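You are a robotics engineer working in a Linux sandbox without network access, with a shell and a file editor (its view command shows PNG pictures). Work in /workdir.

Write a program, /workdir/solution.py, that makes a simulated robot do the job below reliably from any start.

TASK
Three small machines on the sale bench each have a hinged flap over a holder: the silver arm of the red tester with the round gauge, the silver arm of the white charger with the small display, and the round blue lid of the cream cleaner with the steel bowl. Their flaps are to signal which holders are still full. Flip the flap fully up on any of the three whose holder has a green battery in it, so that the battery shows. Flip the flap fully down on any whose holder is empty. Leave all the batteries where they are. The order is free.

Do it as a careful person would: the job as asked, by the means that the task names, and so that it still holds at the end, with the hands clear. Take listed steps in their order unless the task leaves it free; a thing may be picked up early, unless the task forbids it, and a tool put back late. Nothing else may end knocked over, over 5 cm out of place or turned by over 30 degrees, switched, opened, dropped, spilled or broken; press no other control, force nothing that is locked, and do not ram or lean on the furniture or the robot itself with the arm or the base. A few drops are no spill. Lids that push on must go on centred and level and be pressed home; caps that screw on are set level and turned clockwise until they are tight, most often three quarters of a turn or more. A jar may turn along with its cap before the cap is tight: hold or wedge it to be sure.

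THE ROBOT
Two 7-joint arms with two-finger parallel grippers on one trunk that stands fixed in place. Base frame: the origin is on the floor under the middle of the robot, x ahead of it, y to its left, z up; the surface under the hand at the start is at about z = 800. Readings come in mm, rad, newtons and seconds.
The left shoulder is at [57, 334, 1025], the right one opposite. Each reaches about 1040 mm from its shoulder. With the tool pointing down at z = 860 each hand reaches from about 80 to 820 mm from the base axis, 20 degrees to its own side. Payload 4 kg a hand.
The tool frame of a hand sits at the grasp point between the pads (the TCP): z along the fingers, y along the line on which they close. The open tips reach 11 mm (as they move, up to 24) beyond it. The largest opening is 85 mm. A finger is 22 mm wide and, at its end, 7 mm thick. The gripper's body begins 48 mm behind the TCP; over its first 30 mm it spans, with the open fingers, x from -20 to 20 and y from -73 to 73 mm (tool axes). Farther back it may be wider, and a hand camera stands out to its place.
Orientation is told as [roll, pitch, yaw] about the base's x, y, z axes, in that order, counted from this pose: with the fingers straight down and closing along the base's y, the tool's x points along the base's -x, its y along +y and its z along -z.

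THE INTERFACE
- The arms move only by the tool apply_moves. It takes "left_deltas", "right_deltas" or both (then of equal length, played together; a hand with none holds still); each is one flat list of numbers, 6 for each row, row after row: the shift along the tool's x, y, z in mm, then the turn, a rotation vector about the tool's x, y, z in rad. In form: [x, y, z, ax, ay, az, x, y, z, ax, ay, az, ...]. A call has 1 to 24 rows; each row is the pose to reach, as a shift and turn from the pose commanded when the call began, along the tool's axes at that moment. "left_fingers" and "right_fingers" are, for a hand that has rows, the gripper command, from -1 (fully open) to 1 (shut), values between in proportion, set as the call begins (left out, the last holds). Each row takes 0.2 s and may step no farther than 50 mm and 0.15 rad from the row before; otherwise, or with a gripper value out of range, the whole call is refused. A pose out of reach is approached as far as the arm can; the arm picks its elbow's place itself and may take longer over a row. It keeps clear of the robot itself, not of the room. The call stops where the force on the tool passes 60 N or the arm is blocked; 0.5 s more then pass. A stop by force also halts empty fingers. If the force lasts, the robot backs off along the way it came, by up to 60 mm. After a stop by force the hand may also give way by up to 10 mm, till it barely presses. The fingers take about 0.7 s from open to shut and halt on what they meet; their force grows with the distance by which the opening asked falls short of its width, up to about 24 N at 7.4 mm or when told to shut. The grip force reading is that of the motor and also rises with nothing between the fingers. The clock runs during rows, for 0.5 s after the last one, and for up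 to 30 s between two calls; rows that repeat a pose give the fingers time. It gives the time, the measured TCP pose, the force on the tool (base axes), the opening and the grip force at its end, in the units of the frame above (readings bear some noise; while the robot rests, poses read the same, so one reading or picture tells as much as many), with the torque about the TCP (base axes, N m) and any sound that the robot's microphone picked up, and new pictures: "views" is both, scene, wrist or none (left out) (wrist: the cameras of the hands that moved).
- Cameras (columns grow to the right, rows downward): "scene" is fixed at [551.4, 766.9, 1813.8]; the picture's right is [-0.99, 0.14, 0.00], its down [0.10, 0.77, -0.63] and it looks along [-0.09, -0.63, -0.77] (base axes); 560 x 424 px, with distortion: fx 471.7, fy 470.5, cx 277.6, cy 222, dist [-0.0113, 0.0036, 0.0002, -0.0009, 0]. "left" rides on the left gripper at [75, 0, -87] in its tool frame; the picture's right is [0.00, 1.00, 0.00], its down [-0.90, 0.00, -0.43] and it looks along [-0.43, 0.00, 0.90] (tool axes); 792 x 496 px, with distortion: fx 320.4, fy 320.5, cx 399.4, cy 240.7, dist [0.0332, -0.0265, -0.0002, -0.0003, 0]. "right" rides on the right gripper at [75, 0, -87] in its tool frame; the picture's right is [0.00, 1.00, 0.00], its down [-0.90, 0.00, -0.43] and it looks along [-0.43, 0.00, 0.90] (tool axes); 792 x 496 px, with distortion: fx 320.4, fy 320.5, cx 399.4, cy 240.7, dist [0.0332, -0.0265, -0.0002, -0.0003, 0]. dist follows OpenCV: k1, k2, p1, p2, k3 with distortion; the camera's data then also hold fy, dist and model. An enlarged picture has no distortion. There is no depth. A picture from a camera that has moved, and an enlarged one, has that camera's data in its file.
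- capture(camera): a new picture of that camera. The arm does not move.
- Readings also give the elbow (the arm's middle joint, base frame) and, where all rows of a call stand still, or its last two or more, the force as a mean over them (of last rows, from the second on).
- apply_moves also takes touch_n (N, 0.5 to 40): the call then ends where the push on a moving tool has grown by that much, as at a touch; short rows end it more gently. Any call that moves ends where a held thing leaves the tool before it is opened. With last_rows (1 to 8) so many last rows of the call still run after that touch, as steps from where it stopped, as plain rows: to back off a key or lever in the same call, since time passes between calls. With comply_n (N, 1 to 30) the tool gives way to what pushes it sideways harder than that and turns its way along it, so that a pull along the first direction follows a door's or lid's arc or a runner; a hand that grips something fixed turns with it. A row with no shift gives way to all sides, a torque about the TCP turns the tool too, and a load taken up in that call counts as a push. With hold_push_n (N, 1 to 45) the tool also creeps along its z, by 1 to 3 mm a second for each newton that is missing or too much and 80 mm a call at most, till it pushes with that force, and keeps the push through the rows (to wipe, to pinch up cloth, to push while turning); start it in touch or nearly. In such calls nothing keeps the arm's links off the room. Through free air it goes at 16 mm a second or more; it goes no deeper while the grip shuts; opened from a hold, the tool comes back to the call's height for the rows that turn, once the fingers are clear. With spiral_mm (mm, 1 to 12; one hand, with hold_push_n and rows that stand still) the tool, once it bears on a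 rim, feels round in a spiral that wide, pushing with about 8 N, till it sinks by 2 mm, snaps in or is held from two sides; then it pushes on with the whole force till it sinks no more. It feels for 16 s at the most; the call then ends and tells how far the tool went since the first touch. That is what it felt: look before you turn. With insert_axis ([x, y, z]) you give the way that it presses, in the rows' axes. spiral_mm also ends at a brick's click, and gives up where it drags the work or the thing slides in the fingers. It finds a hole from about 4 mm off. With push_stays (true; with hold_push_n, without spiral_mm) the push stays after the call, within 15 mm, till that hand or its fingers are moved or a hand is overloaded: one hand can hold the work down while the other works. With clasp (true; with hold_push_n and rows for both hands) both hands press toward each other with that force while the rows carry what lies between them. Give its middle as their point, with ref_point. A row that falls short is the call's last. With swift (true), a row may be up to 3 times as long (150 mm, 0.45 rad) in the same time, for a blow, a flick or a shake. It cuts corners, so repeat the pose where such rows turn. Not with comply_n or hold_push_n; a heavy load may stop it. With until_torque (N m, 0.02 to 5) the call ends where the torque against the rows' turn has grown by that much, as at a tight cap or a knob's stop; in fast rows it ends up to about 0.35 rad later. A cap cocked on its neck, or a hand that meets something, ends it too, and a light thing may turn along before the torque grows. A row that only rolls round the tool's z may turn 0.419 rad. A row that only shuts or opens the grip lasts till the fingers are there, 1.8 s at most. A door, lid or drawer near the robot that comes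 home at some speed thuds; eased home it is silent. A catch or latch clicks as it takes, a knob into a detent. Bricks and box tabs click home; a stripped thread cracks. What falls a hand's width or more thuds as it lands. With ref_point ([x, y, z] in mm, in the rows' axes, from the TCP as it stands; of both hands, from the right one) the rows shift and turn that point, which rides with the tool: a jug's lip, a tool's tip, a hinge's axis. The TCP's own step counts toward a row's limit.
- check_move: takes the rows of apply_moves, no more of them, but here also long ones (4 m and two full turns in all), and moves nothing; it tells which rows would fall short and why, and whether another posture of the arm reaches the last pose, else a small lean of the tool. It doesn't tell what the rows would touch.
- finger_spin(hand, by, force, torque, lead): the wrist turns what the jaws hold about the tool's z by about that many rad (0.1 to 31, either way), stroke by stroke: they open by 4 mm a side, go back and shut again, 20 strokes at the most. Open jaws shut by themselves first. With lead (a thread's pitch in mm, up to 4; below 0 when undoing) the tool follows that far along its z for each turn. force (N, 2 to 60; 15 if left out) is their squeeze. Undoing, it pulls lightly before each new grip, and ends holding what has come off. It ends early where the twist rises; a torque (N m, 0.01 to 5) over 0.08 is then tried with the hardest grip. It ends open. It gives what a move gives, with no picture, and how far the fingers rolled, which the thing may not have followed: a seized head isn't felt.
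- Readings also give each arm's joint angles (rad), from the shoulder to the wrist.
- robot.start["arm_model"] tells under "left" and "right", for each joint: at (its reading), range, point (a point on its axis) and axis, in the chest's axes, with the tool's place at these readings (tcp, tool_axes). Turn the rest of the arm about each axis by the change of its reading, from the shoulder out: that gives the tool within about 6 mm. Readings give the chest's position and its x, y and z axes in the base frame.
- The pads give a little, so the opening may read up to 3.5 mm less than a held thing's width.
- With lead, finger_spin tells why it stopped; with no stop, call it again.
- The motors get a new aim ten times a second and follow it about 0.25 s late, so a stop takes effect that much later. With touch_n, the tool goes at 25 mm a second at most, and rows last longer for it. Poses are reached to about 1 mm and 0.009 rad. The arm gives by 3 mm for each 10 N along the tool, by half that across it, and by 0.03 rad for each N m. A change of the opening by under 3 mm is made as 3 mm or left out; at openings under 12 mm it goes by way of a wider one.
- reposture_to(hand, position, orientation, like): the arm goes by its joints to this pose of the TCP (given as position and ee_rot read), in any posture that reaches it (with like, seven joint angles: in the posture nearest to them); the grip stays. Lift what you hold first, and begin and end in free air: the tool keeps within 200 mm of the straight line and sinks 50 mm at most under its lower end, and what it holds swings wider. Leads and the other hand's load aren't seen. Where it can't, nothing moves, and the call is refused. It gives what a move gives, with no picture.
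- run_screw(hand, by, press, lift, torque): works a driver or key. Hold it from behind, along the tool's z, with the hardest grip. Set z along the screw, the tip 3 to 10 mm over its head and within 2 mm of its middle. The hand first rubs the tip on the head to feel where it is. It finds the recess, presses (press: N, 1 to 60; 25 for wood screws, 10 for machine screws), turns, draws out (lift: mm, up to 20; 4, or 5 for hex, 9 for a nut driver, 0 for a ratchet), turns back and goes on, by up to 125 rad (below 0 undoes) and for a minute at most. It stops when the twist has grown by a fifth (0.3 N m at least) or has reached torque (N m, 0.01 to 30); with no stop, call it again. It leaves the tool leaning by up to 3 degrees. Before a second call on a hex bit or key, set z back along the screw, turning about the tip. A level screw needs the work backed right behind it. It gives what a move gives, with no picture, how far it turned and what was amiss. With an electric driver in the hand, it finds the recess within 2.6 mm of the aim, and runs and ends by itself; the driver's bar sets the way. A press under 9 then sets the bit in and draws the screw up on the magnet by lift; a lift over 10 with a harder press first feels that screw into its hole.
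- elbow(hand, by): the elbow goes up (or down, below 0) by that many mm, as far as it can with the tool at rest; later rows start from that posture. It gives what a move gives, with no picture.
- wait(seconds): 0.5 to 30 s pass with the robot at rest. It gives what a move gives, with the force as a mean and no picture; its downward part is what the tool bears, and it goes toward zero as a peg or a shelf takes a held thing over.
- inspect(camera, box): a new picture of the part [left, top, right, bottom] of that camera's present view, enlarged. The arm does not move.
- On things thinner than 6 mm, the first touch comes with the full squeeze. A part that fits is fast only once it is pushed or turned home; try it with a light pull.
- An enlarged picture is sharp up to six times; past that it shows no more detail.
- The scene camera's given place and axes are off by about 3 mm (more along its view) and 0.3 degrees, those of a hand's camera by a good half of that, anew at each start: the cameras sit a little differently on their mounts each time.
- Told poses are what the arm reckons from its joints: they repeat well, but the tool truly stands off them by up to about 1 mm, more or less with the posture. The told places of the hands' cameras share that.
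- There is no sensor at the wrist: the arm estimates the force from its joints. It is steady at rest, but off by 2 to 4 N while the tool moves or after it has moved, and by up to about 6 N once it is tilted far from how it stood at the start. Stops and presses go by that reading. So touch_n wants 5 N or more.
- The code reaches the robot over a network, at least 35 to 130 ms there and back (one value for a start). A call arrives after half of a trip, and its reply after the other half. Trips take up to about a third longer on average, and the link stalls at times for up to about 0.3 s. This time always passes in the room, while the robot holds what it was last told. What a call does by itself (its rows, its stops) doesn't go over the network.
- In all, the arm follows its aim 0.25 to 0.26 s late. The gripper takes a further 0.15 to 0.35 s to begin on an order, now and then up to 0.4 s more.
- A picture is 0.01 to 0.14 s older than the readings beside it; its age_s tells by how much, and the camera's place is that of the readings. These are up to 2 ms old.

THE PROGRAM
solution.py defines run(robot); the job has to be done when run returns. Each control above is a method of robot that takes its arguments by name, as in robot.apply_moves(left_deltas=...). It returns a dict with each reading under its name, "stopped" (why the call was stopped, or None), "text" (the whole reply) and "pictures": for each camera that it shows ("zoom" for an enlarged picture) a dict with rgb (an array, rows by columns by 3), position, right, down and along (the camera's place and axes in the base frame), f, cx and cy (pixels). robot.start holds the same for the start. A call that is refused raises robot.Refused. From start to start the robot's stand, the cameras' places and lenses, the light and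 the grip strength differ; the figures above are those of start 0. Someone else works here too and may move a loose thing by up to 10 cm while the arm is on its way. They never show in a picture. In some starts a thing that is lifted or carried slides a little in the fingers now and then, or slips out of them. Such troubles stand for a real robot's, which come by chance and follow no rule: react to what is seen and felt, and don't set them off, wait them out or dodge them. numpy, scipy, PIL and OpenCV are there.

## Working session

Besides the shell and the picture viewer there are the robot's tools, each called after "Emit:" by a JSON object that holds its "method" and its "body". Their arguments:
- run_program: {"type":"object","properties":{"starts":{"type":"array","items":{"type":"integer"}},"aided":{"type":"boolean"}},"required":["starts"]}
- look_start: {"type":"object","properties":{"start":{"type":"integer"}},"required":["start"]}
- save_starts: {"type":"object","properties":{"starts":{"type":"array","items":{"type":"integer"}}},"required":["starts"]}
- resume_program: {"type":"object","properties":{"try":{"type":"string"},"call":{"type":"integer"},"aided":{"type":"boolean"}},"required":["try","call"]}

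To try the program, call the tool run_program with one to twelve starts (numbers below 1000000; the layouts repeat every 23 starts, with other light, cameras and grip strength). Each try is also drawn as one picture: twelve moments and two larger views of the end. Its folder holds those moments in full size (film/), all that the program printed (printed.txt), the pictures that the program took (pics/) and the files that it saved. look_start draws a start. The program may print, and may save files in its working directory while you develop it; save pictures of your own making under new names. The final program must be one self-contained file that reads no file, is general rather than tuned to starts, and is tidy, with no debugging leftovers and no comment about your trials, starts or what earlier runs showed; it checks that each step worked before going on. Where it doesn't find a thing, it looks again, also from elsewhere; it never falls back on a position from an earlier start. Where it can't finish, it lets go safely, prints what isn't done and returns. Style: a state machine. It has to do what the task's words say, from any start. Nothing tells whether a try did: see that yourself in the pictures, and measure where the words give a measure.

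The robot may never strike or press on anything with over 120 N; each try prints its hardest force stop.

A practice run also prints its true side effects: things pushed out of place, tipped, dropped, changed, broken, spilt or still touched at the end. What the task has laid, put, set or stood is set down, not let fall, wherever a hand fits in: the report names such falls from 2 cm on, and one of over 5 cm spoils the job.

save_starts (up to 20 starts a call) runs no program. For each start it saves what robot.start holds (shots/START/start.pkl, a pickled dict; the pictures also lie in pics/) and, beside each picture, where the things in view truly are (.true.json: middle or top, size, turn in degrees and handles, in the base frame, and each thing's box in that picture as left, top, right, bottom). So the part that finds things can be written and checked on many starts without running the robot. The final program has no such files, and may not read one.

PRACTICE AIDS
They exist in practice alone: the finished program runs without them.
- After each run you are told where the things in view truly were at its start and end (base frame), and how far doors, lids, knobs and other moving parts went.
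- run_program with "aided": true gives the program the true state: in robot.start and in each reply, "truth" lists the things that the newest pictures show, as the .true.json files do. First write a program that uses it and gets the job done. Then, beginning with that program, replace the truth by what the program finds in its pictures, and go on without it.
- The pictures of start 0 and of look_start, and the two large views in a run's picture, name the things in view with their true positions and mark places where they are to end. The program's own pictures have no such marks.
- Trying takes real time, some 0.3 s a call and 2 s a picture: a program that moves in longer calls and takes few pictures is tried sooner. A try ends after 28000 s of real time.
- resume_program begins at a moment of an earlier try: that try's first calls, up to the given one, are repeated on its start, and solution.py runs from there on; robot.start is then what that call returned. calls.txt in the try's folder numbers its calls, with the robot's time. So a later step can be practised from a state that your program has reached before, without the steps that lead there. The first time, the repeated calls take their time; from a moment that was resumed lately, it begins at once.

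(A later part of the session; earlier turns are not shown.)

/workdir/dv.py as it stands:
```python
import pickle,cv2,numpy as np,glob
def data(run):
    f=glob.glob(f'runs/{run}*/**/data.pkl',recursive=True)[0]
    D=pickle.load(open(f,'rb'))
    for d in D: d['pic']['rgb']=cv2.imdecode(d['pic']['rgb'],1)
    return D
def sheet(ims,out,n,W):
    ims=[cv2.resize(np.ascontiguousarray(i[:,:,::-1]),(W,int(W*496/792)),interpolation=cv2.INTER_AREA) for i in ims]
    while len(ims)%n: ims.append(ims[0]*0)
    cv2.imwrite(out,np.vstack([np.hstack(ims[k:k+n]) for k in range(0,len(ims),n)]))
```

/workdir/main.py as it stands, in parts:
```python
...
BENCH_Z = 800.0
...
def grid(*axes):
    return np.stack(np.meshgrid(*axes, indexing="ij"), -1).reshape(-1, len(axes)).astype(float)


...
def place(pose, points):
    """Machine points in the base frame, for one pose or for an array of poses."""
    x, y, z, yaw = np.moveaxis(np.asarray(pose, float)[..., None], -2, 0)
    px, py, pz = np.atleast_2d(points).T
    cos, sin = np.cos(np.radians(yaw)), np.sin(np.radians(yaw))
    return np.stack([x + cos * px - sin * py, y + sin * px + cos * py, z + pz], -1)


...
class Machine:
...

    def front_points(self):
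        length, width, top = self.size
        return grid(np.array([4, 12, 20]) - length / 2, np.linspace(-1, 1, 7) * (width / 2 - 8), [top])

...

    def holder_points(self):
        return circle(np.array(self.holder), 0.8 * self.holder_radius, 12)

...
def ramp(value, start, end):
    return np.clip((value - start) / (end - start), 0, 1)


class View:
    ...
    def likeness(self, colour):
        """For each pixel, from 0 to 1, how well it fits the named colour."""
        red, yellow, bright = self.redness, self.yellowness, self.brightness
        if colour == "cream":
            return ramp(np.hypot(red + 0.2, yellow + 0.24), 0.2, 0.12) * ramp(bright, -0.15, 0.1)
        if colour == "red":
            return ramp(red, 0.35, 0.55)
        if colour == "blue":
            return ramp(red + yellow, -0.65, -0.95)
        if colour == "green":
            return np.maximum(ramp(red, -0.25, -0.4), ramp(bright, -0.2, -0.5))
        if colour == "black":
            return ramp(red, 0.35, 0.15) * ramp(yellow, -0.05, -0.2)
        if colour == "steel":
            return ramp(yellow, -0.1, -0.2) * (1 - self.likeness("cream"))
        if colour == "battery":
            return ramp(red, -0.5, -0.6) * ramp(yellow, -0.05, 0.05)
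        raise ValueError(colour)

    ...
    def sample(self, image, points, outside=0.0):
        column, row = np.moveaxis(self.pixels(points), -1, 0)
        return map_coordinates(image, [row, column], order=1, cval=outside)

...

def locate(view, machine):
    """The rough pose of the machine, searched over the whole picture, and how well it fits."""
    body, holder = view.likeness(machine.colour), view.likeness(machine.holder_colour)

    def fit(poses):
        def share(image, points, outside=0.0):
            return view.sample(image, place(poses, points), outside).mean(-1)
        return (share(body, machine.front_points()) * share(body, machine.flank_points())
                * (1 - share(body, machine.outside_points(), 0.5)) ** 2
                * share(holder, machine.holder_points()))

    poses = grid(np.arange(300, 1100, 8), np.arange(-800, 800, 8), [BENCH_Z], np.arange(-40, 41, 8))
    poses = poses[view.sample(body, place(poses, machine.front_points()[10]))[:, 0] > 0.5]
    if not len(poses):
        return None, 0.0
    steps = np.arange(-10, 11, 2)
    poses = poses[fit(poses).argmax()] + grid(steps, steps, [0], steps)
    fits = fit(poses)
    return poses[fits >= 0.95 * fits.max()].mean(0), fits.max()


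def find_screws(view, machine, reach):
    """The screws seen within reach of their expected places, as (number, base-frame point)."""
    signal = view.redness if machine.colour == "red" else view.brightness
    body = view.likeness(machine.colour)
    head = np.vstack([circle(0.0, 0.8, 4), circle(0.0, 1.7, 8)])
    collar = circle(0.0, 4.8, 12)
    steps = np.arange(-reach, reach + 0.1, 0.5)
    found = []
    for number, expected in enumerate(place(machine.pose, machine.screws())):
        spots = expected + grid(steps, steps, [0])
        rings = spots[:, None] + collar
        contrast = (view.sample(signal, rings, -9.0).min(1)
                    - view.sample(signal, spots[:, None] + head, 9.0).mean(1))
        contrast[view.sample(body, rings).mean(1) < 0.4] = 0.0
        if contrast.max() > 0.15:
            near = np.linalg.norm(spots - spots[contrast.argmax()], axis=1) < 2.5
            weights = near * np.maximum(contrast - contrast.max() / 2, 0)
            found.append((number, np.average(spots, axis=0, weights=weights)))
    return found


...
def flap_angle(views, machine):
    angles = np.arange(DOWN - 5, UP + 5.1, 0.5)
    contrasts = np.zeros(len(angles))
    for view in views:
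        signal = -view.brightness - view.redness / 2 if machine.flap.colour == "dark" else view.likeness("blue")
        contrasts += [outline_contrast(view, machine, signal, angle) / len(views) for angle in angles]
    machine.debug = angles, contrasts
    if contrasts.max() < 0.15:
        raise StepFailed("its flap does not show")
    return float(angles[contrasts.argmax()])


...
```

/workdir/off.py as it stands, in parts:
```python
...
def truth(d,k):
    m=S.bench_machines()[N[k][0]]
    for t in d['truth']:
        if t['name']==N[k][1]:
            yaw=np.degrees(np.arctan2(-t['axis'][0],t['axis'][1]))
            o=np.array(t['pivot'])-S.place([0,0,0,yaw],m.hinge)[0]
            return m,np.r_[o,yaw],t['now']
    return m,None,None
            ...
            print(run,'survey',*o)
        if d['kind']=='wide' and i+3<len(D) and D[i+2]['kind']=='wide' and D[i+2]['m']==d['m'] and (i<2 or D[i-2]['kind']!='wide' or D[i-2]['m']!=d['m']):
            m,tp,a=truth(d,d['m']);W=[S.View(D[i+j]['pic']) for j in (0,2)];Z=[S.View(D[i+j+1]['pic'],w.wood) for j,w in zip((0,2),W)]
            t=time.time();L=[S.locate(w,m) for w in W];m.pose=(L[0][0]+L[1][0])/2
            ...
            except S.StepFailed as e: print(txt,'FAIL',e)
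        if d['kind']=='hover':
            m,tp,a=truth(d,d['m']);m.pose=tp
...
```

```bash
cd /workdir; python3 - <<'E'
s=open('main.py').read()
a=s.index("    def front_points(self):");b=s.index("    def holder_points(self):")
s=s[:a]+'''    def wall_points(self, margin):
        """Points on the housing's front and flanks, moved out by the margin, low and high."""
        length, width, top = self.size
        front = grid([-length / 2 - margin], np.linspace(-1, 1, 12) * (width / 2 - 14))
        flanks = grid(np.linspace(-1, 1, 7) * (length / 2 - 14),
                      [-width / 2 - margin, width / 2 + margin])
        plan = np.vstack([front, flanks])
        return [np.column_stack([plan, np.full(len(plan), z)]) for z in (8.0, top - 6)]

'''+s[b:]
a=s.index("def locate(");b=s.index("def find_screws")
s=s[:a]+'''def locate(view, machine):
    """The rough pose of the machine, searched over the whole picture, and how well it fits."""
    body, holder = view.likeness(machine.colour), view.likeness(machine.holder_colour)
    inside, outside = machine.wall_points(-6.0), machine.wall_points(6.0)

    def covered(poses, low, high):
        return np.minimum(view.sample(body, place(poses, low), 0.3),
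                          view.sample(body, place(poses, high), 0.3)).mean(-1)

    def fit(poses):
        return (np.maximum(covered(poses, *inside) - covered(poses, *outside), 0)
                * np.sqrt(view.sample(holder, place(poses, machine.holder_points())).mean(-1)))

    poses = grid(np.arange(300, 1100, 6), np.arange(-800, 800, 6), [BENCH_Z], np.arange(-42, 43, 6))
    length, _, top = machine.size
    poses = poses[view.sample(body, place(poses, [12 - length / 2, 0, top]))[:, 0] > 0.5]
    if not len(poses):
        return None, 0.0
    steps = np.arange(-8, 9, 2)
    poses = poses[fit(poses).argmax()] + grid(steps, steps, [0], steps)
    fits = fit(poses)
    return poses[fits >= 0.95 * fits.max()].mean(0), fits.max()


'''+s[b:]
s=s.replace("ramp(bright, -0.15, 0.1)","ramp(bright, -0.7, -0.4)")
s=s.replace("return np.maximum(ramp(red, -0.25, -0.4), ramp(bright, -0.2, -0.5))","return ramp(red, -0.3, -0.42) * ramp(yellow, -0.45, -0.35)")
s=s.replace("""return ramp(yellow, -0.1, -0.2) * (1 - self.likeness("cream"))""","""return ramp(yellow, -0.1, -0.2) * np.maximum(ramp(bright, 0.25, 0.0), self.likeness("blue"))""")
s=s.replace("-view.brightness - view.redness / 2","-view.brightness - view.redness")
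open('main.py','w').write(s)
s=open('off.py').read()
a=s.index("        if d['kind']=='wide' and");b=s.index("            m,tp,a=truth(d,d['m']);W=")
s=s[:a]+"        if d['kind']=='wide' and sum(e['kind']=='wide' for e in D[:i])%2==0:\n"+s[b:]
s=s.replace("        if d['kind']=='hover':","        if d['kind']=='hover' and 0:")
open('off.py','w').write(s)
E
python3 off.py 008 009 010
```

```text
008 survey cleaner [  87.2 -287.9    0.     0.5] 0.52 charger [ 3.7 -1.3  0.  -1.3] 0.67 tester [ 8.2  2.   0.  -0.5] 0.72
cleaner  coarse [19.6 -4.6  0.  -0.8] 0.57 [  87.9 -290.9    0.    -0.4] 0.47 scr ['', ''] FAIL too few of its screws show
cleaner  coarse [18. -1.  0. -1.] 0.76 [  87.  -289.8    0.    -0.2] 0.52 scr ['', ''] FAIL too few of its screws show
charger  coarse [9.5 0.5 0.  1.8] 0.58 [10. -4.  0.  0.] 0.49 scr ['0123', '013'] hinge [0.9 0.4 0.8] yaw -0.0 ang 4.5 true 4.1 c 0.42 2nd 0.12 bat [298, 370] 1.0s
charger  coarse [10.3  0.5  0.  -0.6] 0.64 [11.3 -3.5  0.  -1.6] 0.54 scr ['0123', '013'] hinge [1.2 0.3 0.8] yaw -0.3 ang 99.0 true 99.7 c 0.18 2nd 0.11 bat [402, 453] 1.0s
008 survey cleaner [27.5 -0.5  0.  -1. ] 0.73 charger [ 6.3 -2.   0.  -0.1] 0.73 tester [7.8 2.6 0.  0.9] 0.69
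008 survey cleaner [  81.5 -228.8    0.     2.5] 0.42 charger [ 3.6  1.6  0.  -0.8] 0.64 tester [8.8 1.3 0.  2.4] 0.73
tester   coarse [6.  1.8 0.  0.8] 0.81 [7.  2.  0.  0.3] 0.68 scr ['012', '012'] hinge [0.2 1.2 0.6] yaw 0.0 ang 100.0 true 100.0 c 0.46 2nd 0.10 bat [0, 0] 0.5s
tester   coarse [7.1 2.5 0.  1.4] 0.81 [5.9 3.3 0.  0.2] 0.71 scr ['012', '01'] hinge [0.6 0.7 0.7] yaw -0.3 ang 0.0 true 0.0 c 0.22 2nd 0.11 bat [0, 0] 0.4s
008 survey cleaner [  83.3 -229.5    0.     1.5] 0.43 charger [ 2.3  1.1  0.  -3.2] 0.43 tester [9.4 1.9 0.  3.9] 0.75
009 survey cleaner [-0.7 -2.7  0.  -1.3] 0.63 charger [-1.5  1.   0.  -4. ] 0.71 tester [8.1 1.6 0.  1.1] 0.73
tester   coarse [6.  2.2 0.  0. ] 0.83 [ 7.5  1.2  0.  -1.2] 0.66 scr ['012', '012'] hinge [ 1.1  1.2 -0.6] yaw -0.1 ang 100.5 true 100.0 c 0.49 2nd 0.10 bat [0, 0] 0.4s
charger  coarse [-0.2 -0.2  0.   1.2] 0.63 [ 5.   2.5  0.  -0.5] 0.53 scr ['0123', '013'] hinge [ 0.4  0.6 -0.7] yaw -0.1 ang 5.0 true 4.1 c 0.42 2nd 0.10 bat [284, 352] 1.0s
charger  coarse [-0.3  1.5  0.  -1. ] 0.66 [-2.3 -0.5  0.  -3.4] 0.63 scr ['0123', '013'] hinge [ 0.6  0.5 -0.6] yaw -0.4 ang 49.5 true 49.2 c 0.36 2nd 0.10 bat [387, 421] 1.0s
charger  coarse [-3.2  1.8  0.  -3.1] 0.67 [ 0.3  1.5  0.  -2.1] 0.58 scr ['0123', '0123'] hinge [ 0.6  0.5 -0.5] yaw -0.4 ang 98.5 true 98.8 c 0.32 2nd 0.10 bat [394, 417] 1.0s
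charger  coarse [2.6 2.  0.  2.7] 0.84 [1.  0.5 0.  0.7] 0.74 scr ['0123', '013'] hinge [ 0.8  0.4 -0.1] yaw 0.2 ang 98.5 true 99.0 c 0.34 2nd 0.12 bat [803, 1137] 1.1s
tester   coarse [ 4.7  1.6  0.  -0.1] 0.82 [7.1 2.2 0.  0.6] 0.71 scr ['012', '012'] hinge [ 0.5  0.9 -0.7] yaw -0.3 ang 100.5 true 100.0 c 0.48 2nd 0.16 bat [0, 0] 0.5s
009 survey cleaner [21.7 -4.   0.   0.7] 0.53 charger [ 1.4 -1.1  0.  -1.1] 0.95 tester [7.1 0.3 0.  0.4] 0.77
tester   coarse [4.8 0.9 0.  0. ] 0.81 [7.8 1.  0.  1.1] 0.68 scr ['012', '012'] hinge [ 1.2  0.6 -0.7] yaw 0.2 ang 60.5 true 60.2 c 0.39 2nd 0.16 bat [0, 0] 0.5s
tester   coarse [5.2 1.7 0.  1.3] 0.80 [7.1 4.3 0.  0.1] 0.70 scr ['012', '01'] hinge [ 0.7  0.9 -0.8] yaw -0.2 ang 0.5 true 0.0 c 0.32 2nd 0.09 bat [0, 0] 0.5s
charger  coarse [-2.4  0.8  0.   1. ] 0.76 [ 1.8  1.3  0.  -0.6] 0.74 scr ['0123', '0123'] hinge [-0.1  0.2 -0. ] yaw -0.1 ang 26.5 true 26.1 c 0.53 2nd 0.10 bat [590, 837] 1.1s
charger  coarse [ 0.7  3.5  0.  -1.4] 0.75 [ 1.5  2.6  0.  -0.7] 0.63 scr ['0123', '013'] hinge [-0.3  1.  -0.3] yaw -0.3 ang 10.5 true 10.0 c 0.53 2nd 0.11 bat [536, 637] 1.1s
009 survey cleaner [21. -4.  0.  1.] 0.52 charger [-0.6  0.3  0.  -3.4] 0.89 tester [6.4 2.6 0.  2.7] 0.79
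009 survey cleaner [22.3  2.7  0.   0.7] 0.61 charger [ 0.2  4.6  0.  -0.5] 0.92 tester [2.8 6.3 0.  1.4] 0.82
cleaner  coarse [13.7 -1.3  0.  -1.3] 0.71 [13.  2.  0.  1.] 0.81 scr ['012', '013'] hinge [ 1.2 -1.   0.7] yaw -0.3 ang 100.5 true 100.0 c 0.44 2nd 0.24 bat [0, 0] 1.9s
cleaner  coarse [12.  0.  0.  0.] 0.64 [13.  1.  0.  1.] 0.68 scr ['01', '013'] hinge [ 0.6 -0.5  0.3] yaw -0.0 ang 100.5 true 100.0 c 0.47 2nd 0.19 bat [242, 153] 1.8s
009 survey cleaner [  85.  -283.6    0.     0.7] 0.50 charger [ 0.4  3.5  0.  -0.3] 0.92 tester [2.7 6.7 0.  0.2] 0.82
charger  coarse [2.1 3.8 0.  1.4] 0.78 [ 2.5  0.3  0.  -2.8] 0.61 scr ['0123', '013'] hinge [-1.9  0.8  3.5] yaw -0.2 ang 10.5 true 10.0 c 0.54 2nd 0.12 bat [546, 583] 1.2s
cleaner  coarse [12.  0.  0.  0.] 0.61 [12.  2.  0.  1.] 0.67 scr ['012', '013'] hinge [0.4 1.9 0.5] yaw 0.4 ang 61.0 true 60.1 c 0.31 2nd 0.10 bat [233, 200] 2.1s
010 survey cleaner [  0.6 236.8   0.   -0.4] 0.51 charger [-5.7  5.6  0.  -0.7] 0.73 tester [4.2 2.5 0.  3.2] 0.71
tester   coarse [1.9 2.2 0.  1.2] 0.79 [5. 4. 0. 0.] 0.66 scr ['012', '012'] FAIL too few of its screws show
010 survey cleaner [-1.7  0.   0.   2. ] 0.65 charger [-3.  -4.9  0.  -0.9] 0.72 tester [ 3. -1.  0.  0.] 0.80
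charger  coarse [-0.3 -4.   0.   0.3] 0.65 [ 1.  -3.2  0.  -2.4] 0.55 scr ['0123', '013'] hinge [-1.3 -2.6 -2.6] yaw -0.0 ang 5.0 true 4.1 c 0.42 2nd 0.12 bat [293, 366] 1.1s
charger  coarse [-0.2 -5.   0.  -1.8] 0.73 [-1.1 -3.   0.  -1.8] 0.62 scr ['0123', '0123'] hinge [-0.9 -2.8 -2.5] yaw -0.0 ang 99.5 true 99.8 c 0.30 2nd 0.09 bat [403, 450] 1.2s
charger  coarse [ 0.3 -3.4  0.  -0.1] 0.91 [ 4. -4.  0.  0.] 0.73 scr ['0123', '0123'] hinge [-1.6 -3.  -1.1] yaw 0.1 ang 99.0 true 99.8 c 0.30 2nd 0.09 bat [77, 103] 1.1s
cleaner  coarse [ 8.5 -4.5  0.  -2. ] 0.61 [ 9.  -0.3  0.   0.6] 0.57 scr ['012', '013'] hinge [-0.1 -1.5 -3.8] yaw 0.2 ang 101.0 true 100.0 c 0.44 2nd 0.18 bat [870, 824] 1.7s
010 survey cleaner [20.  1.  0.  2.] 0.53 charger [-1.1 -2.7  0.   0.1] 1.00 tester [ 3. -2.  0.  0.] 0.83
charger  coarse [-5.  -3.5  0.  -2.5] 0.72 [-0.8 -4.8  0.  -2.8] 0.61 scr ['0123', '013'] hinge [-0.4 -3.2 -3.4] yaw -0.2 ang 0.0 true -0.0 c 0.36 2nd 0.13 bat [23, 24] 1.1s
cleaner  coarse [13.7 -7.   0.  -1.7] 0.77 [11.9 -1.7  0.   0.2] 0.73 scr ['0', '0'] FAIL too few of its screws show
010 survey cleaner [19.  -2.3  0.  -0.7] 0.75 charger [-2.2 -4.8  0.  -0.3] 0.71 tester [ 1.  -1.3  0.  -0.7] 0.83
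cleaner  coarse [  79.6 -194.6    0.     2. ] 0.56 [ 7.3 -2.   0.  -0.3] 0.58 scr ['', ''] FAIL too few of its screws show
010 survey cleaner [ 72.8 -74.6   0.   34.8] 0.40 charger [-4.  6.  0. -4.] 0.73 tester [4.5 2.5 0.  2.2] 0.72
tester   coarse [5.1 5.1 0.  6.5] 0.66 [5.7 5.8 0.  2.8] 0.52 scr ['012', '01'] hinge [ 0.7  2.4 -6.5] yaw -0.0 ang 100.5 true 100.0 c 0.42 2nd 0.05 bat [370, 343] 0.5s
010 survey cleaner [ -0.4 236.4   0.    0. ] 0.50 charger [-3.1  5.6  0.  -0.5] 0.74 tester [7.2 4.3 0.  7.5] 0.73
tester   coarse [4.6 5.3 0.  5.4] 0.65 [6.7 1.4 0.  0.5] 0.49 scr ['012', '01'] hinge [ 0.4  1.7 -6.9] yaw -0.2 ang 5.5 true 4.2 c 0.34 2nd 0.09 bat [308, 280] 0.5s
010 survey cleaner [ -0.3 236.3   0.    0.7] 0.50 charger [-3.8  5.4  0.  -1.4] 0.75 tester [7.4 4.1 0.  7.6] 0.71
tester   coarse [6.  3.9 0.  6.3] 0.66 [8.7 5.  0.  4. ] 0.54 scr ['01', '01'] hinge [ 1.6  3.5 -5.1] yaw 0.9 ang 98.5 true 99.0 c 0.41 2nd 0.05 bat [381, 349] 0.5s
```

```bash
cd /workdir && ls -la && cat main.py
```

```text
total 104
drwxr-xr-x  7 agent agent  4096 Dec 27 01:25 .
drwxr-xr-x 22 root  root   4096 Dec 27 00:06 ..
-rw-r--r--  1 agent agent   765 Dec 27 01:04 col.py
-rw-r--r--  1 agent agent  5676 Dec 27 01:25 coll_base.py
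-rw-r--r--  1 agent agent  5933 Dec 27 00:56 collect.py
-rw-r--r--  1 agent agent   490 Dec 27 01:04 dv.py
-rw-r--r--  1 agent agent  1111 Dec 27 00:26 geo.py
-rw-r--r--  1 agent agent  2579 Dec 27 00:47 lib0.py
-rw-r--r--  1 agent agent   603 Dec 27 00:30 m.py
-rw-r--r--  1 agent agent 14582 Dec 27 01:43 main.py
-rw-r--r--  1 agent agent   525 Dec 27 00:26 mont.py
-rw-r--r--  1 agent agent  2026 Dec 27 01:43 off.py
drwxr-xr-x  2 agent agent  4096 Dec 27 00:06 pics
drwxr-xr-x 10 agent agent  4096 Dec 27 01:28 runs
drwxr-xr-x 25 agent agent  4096 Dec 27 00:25 shots
-rw-r--r--  1 agent agent  6804 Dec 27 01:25 solution.py
drwxr-xr-x  3 agent agent  4096 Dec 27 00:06 start0
-rw-r--r--  1 agent agent   656 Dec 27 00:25 summ.py
-rw-r--r--  1 agent agent  3221 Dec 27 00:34 t1.py
drwxr-xr-x  2 agent agent  4096 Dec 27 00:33 v
"""Set the flaps of three bench machines: up over a green battery, down over an empty holder.

The hand cameras find each machine by its colours, fix its pose by the screws in its top and
read the flap's angle and the holder's content. A flap that stands wrong is pinched by its loop
handle, along the hinge's direction, and carried round the hinge; then it is looked at again.

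Lengths are in mm and angles in degrees. A machine's pose is (x, y, z, yaw) in the base frame.
Its own frame lies under the middle of its housing, with x to its back and z up.
"""
from dataclasses import dataclass

import cv2
import numpy as np
from scipy.ndimage import map_coordinates
from scipy.optimize import least_squares
from scipy.spatial.transform import Rotation

BENCH_Z = 800.0
DOWN, UP = 0.0, 100.0
ANGLE_TOLERANCE = 3.0
SEE_PAST_LID = 75.0
MAX_LOOKS, MAX_FLIPS = 10, 5

FULL_OPENING = 85.0
FINGER_ROOM = 8.0
HOVER = 60.0
CAMERA_IN_TOOL = np.array([75.0, 0.0, -87.0])
TOOL_DOWN = np.diag([-1.0, 1.0, -1.0])
SIDE_SIGN = {"left": 1.0, "right": -1.0}

# Places of the TCP from which a hand scans the bench, with y towards the hand's own side.
SURVEY_SPOTS = [(450, 100, 1190), (480, 330, 1190), (520, 0, 1170), (380, 200, 1220)]
SURVEY_TILT = 40.0
REST_SPOT, REST_TILT = (330, 350, 1200), 20.0


class StepFailed(Exception):
    """A step did not turn out as it should."""


# ---------------------------------------------------------------- shapes of the machines

def grid(*axes):
    return np.stack(np.meshgrid(*axes, indexing="ij"), -1).reshape(-1, len(axes)).astype(float)


def circle(centre, radius, count=16):
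    turn = np.linspace(0, 2 * np.pi, count, endpoint=False)
    return centre + radius * np.stack([np.cos(turn), np.sin(turn), 0 * turn], -1)


def place(pose, points):
    """Machine points in the base frame, for one pose or for an array of poses."""
    x, y, z, yaw = np.moveaxis(np.asarray(pose, float)[..., None], -2, 0)
    px, py, pz = np.atleast_2d(points).T
    cos, sin = np.cos(np.radians(yaw)), np.sin(np.radians(yaw))
    return np.stack([x + cos * px - sin * py, y + sin * px + cos * py, z + pz], -1)


@dataclass
class Flap:
    """A flap lying shut, with its hinge along y at the origin and its free end towards -x."""
    colour: str           # what sets its outline off from the background
    outline: np.ndarray   # points on the centre line of its rim
    outward: np.ndarray   # at each of them, the direction in which the flap ends
    rim_radius: float
    length: float
    handle_width: float
    grip_radius: float    # how far from the hinge the handle swivels between the pads
    grip_depth: float     # how far beyond the TCP that spot is held
    hides_holder: bool


def contact_arm():
    rods = grid(np.arange(-77, -60, 4), [-12, 12], [0])
    bar = grid([-83], np.arange(-6, 7, 2), [0])
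    outward = np.array([[0.0, 1, 0]] * len(rods) + [[1.0, 0, 0]] * len(bar))
    loop = np.vstack([rods, bar])
    return Flap("dark", np.vstack([loop, loop]), np.vstack([outward, -outward]), rim_radius=4.0,
                length=87.0, handle_width=32.0, grip_radius=61.0, grip_depth=13.0,
                hides_holder=False)


def round_lid():
    return Flap("blue", circle([-67.0, 0, 0], 60.5, 48), circle(0.0, 1.0, 48), rim_radius=2.0,
                length=135.0, handle_width=40.0, grip_radius=138.0, grip_depth=20.0,
                hides_holder=True)


@dataclass
class Machine:
    name: str
    colour: str
    size: tuple            # of the housing
    hinge: tuple
    flap: Flap
    holder: tuple          # middle of the holder's mouth
    holder_radius: float
    holder_colour: str
    grip_tilt: float       # forward lean of the tool on the handle
    viewpoint: tuple       # the camera looks from either side of this point
    view_tilt: float
    pose: np.ndarray = None
    angle: float = None
    full: bool = None
    looks: int = 0
    flips: int = 0

    def screws(self):
        length, width, top = self.size
        x, y = length / 2 - 12, width / 2 - 12
        return grid([-x, x], [-y, y], [top])

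    def wall_points(self, margin):
        """Points on the housing's front and flanks, moved out by the margin, low and high."""
        length, width, top = self.size
        front = grid([-length / 2 - margin], np.linspace(-1, 1, 12) * (width / 2 - 14))
        flanks = grid(np.linspace(-1, 1, 7) * (length / 2 - 14),
                      [-width / 2 - margin, width / 2 + margin])
        plan = np.vstack([front, flanks])
        return [np.column_stack([plan, np.full(len(plan), z)]) for z in (8.0, top - 6)]

    def holder_points(self):
        return circle(np.array(self.holder), 0.8 * self.holder_radius, 12)

    def swung(self, points, angle):
        """Flap points in the machine's frame, with the flap at that angle."""
        return self.hinge + Rotation.from_euler("y", angle, degrees=True).apply(points)

    def bounds(self):
        """Base-frame points that enclose the housing and the flap's whole sweep."""
        length, width, _ = self.size
        foot = grid([-length / 2 - 10, length / 2 + 10], [-width / 2 - 10, width / 2 + 10], [0])
        tips = [self.swung([-self.flap.length - 8, 0, 0], angle) for angle in (DOWN, 50.0, UP)]
        return place(self.pose, np.vstack([foot, *tips]))

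    def goal(self):
        """Where the flap belongs; one that hides its holder goes up first, for a look."""
        return DOWN if self.full is False else UP


def bench_machines():
    return [
        Machine("cream cleaner", "cream", size=(150, 140, 50.5), hinge=(77, 0, 103),
                flap=round_lid(), holder=(10, 0, 100), holder_radius=55, holder_colour="steel",
                grip_tilt=48, viewpoint=(-160, 0, 420), view_tilt=45),
        Machine("white charger", "cream", size=(110, 140, 40.5), hinge=(46, -30, 108),
                flap=contact_arm(), holder=(5, -30, 64), holder_radius=22, holder_colour="green",
                grip_tilt=30, viewpoint=(-115, -15, 360), view_tilt=40),
        Machine("red tester", "red", size=(110, 140, 28.5), hinge=(46, -30, 96),
                flap=contact_arm(), holder=(5, -30, 52), holder_radius=22, holder_colour="black",
                grip_tilt=25, viewpoint=(-115, -15, 350), view_tilt=40),
    ]


# ---------------------------------------------------------------- seeing

def ramp(value, start, end):
    return np.clip((value - start) / (end - start), 0, 1)


class View:
    """A picture with its camera. Its colours are log ratios, counted from the bench's wood."""

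    def __init__(self, picture, wood=None):
        self.picture = picture
        self.position = np.array(picture["position"], float)
        self.axes = np.array([picture[axis] for axis in ("right", "down", "along")], float)
        self.height, self.width = picture["rgb"].shape[:2]
        smooth = cv2.GaussianBlur(picture["rgb"].astype(np.float32), (0, 0), 0.8)
        red, green, blue = np.moveaxis(np.log(smooth + 4), -1, 0)
        tones = np.stack([red - green, green - blue, green], -1)
        self.wood = self.wood_tone(tones) if wood is None else wood
        self.redness, self.yellowness, self.brightness = np.moveaxis(tones - self.wood, -1, 0)

    @staticmethod
    def wood_tone(tones):
        tones = tones[::4, ::4].reshape(-1, 3)
        woody = (np.abs(tones[:, 0] - 0.38) < 0.25) & (np.abs(tones[:, 1] - 0.55) < 0.22)
        return np.median(tones[woody] if woody.any() else tones, axis=0)

    def likeness(self, colour):
        """For each pixel, from 0 to 1, how well it fits the named colour."""
        red, yellow, bright = self.redness, self.yellowness, self.brightness
        if colour == "cream":
            return ramp(np.hypot(red + 0.2, yellow + 0.24), 0.2, 0.12) * ramp(bright, -0.7, -0.4)
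        if colour == "red":
            return ramp(red, 0.35, 0.55)
        if colour == "blue":
            return ramp(red + yellow, -0.65, -0.95)
        if colour == "green":
            return ramp(red, -0.3, -0.42) * ramp(yellow, -0.45, -0.35)
        if colour == "black":
            return ramp(red, 0.35, 0.15) * ramp(yellow, -0.05, -0.2)
        if colour == "steel":
            return ramp(yellow, -0.1, -0.2) * np.maximum(ramp(bright, 0.25, 0.0), self.likeness("blue"))
        if colour == "battery":
            return ramp(red, -0.5, -0.6) * ramp(yellow, -0.05, 0.05)
        raise ValueError(colour)

    def pixels(self, points):
        """Columns and rows of base-frame points."""
        picture = self.picture
        right, down, along = np.moveaxis((points - self.position) @ self.axes.T, -1, 0)
        x, y = right / np.maximum(along, 1.0), down / np.maximum(along, 1.0)
        k1, k2, p1, p2, k3 = picture.get("dist", np.zeros(5))
        r2 = np.minimum(x * x + y * y, 2.5)
        radial = 1 + r2 * (k1 + r2 * (k2 + r2 * k3))
        x, y = (x * radial + 2 * p1 * x * y + p2 * (r2 + 2 * x * x),
                y * radial + 2 * p2 * x * y + p1 * (r2 + 2 * y * y))
        return np.stack([picture["cx"] + picture["f"] * x,
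                         picture["cy"] + picture.get("fy", picture["f"]) * y], -1)

    def sample(self, image, points, outside=0.0):
        column, row = np.moveaxis(self.pixels(points), -1, 0)
        return map_coordinates(image, [row, column], order=1, cval=outside)

    def box(self, points):
        pixels = np.clip(self.pixels(points), 0, [self.width, self.height])
        return [int(edge) for edge in (*pixels.min(0), *pixels.max(0))]


def locate(view, machine):
    """The rough pose of the machine, searched over the whole picture, and how well it fits."""
    body, holder = view.likeness(machine.colour), view.likeness(machine.holder_colour)
    inside, outside = machine.wall_points(-6.0), machine.wall_points(6.0)

    def covered(poses, low, high):
        return np.minimum(view.sample(body, place(poses, low), 0.3),
                          view.sample(body, place(poses, high), 0.3)).mean(-1)

    def fit(poses):
        return (np.maximum(covered(poses, *inside) - covered(poses, *outside), 0)
                * np.sqrt(view.sample(holder, place(poses, machine.holder_points())).mean(-1)))

    poses = grid(np.arange(300, 1100, 6), np.arange(-800, 800, 6), [BENCH_Z], np.arange(-42, 43, 6))
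    length, _, top = machine.size
    poses = poses[view.sample(body, place(poses, [12 - length / 2, 0, top]))[:, 0] > 0.5]
    if not len(poses):
        return None, 0.0
    steps = np.arange(-8, 9, 2)
    poses = poses[fit(poses).argmax()] + grid(steps, steps, [0], steps)
    fits = fit(poses)
    return poses[fits >= 0.95 * fits.max()].mean(0), fits.max()


def find_screws(view, machine, reach):
    """The screws seen within reach of their expected places, as (number, base-frame point)."""
    signal = view.redness if machine.colour == "red" else view.brightness
    body = view.likeness(machine.colour)
    head = np.vstack([circle(0.0, 0.8, 4), circle(0.0, 1.7, 8)])
    collar = circle(0.0, 4.8, 12)
    steps = np.arange(-reach, reach + 0.1, 0.5)
    found = []
    for number, expected in enumerate(place(machine.pose, machine.screws())):
        spots = expected + grid(steps, steps, [0])
        rings = spots[:, None] + collar
        contrast = (view.sample(signal, rings, -9.0).min(1)
                    - view.sample(signal, spots[:, None] + head, 9.0).mean(1))
        contrast[view.sample(body, rings).mean(1) < 0.4] = 0.0
        if contrast.max() > 0.15:
            near = np.linalg.norm(spots - spots[contrast.argmax()], axis=1) < 2.5
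            weights = near * np.maximum(contrast - contrast.max() / 2, 0)
            found.append((number, np.average(spots, axis=0, weights=weights)))
    return found


def fit_pose(views, machine):
    """The pose that puts the machine's screws on the lines of sight to the screws seen."""
    sights = [(number, view.position, point - view.position)
              for view in views for number, point in find_screws(view, machine, 12.0)]
    while len(sights) >= 4:
        numbers, origins, lines = map(np.array, zip(*sights))
        lines = lines / np.linalg.norm(lines, axis=1, keepdims=True)

        def misses(pose):
            return np.cross(place(pose, machine.screws()[numbers]) - origins, lines).ravel()

        result = least_squares(misses, machine.pose, loss="soft_l1")
        errors = np.linalg.norm(result.fun.reshape(-1, 3), axis=1)
        if errors.max() < 1.2:
            return result.x
        del sights[errors.argmax()]
    raise StepFailed("too few of its screws show")


def outline_contrast(view, machine, signal, angle):
    """How sharply the flap's outline stands out, were the flap at that angle."""
    flap = machine.flap
    rim = place(machine.pose, machine.swung(flap.outline, angle))
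    outward = place(machine.pose, machine.swung(flap.outline + flap.outward, angle)) - rim
    tangent = place(machine.pose, machine.swung(flap.outline + np.cross(flap.outward, [0, 0, 1]),
                                                angle)) - rim
    across = np.cross(tangent, rim - view.position)
    across /= np.linalg.norm(across, axis=1, keepdims=True)
    across *= np.sign(np.sum(across * outward, axis=1, keepdims=True))
    steps = [view.sample(signal, rim + across * (flap.rim_radius - gap), np.nan)
             - view.sample(signal, rim + across * (flap.rim_radius + gap), np.nan)
             for gap in (0.7, 1.4, 2.5)]
    return np.clip(np.nan_to_num(steps), -0.3, 0.6).mean()


def flap_angle(views, machine):
    angles = np.arange(DOWN - 5, UP + 5.1, 0.5)
    contrasts = np.zeros(len(angles))
    for view in views:
        signal = -view.brightness - view.redness if machine.flap.colour == "dark" else view.likeness("blue")
        contrasts += [outline_contrast(view, machine, signal, angle) / len(views) for angle in angles]
    machine.debug = angles, contrasts
    if contrasts.max() < 0.15:
        raise StepFailed("its flap does not show")
    return float(angles[contrasts.argmax()])


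def battery_area(view, machine):
    """How many square mm of a battery's green show in and over the holder's mouth."""
    mouth = np.array(machine.holder, float)
    space = place(machine.pose, np.vstack([circle(mouth + [0, 0, rise], machine.holder_radius - 3)
                                           for rise in (0, 30)]))
    mask = np.zeros((view.height, view.width), np.uint8)
    cv2.fillConvexPoly(mask, cv2.convexHull(view.pixels(space).round().astype(np.int32)), 1)
    depth = (space.mean(0) - view.position) @ view.axes[2]
    return float((view.likeness("battery") * mask).sum() * (depth / view.picture["f"]) ** 2)
```

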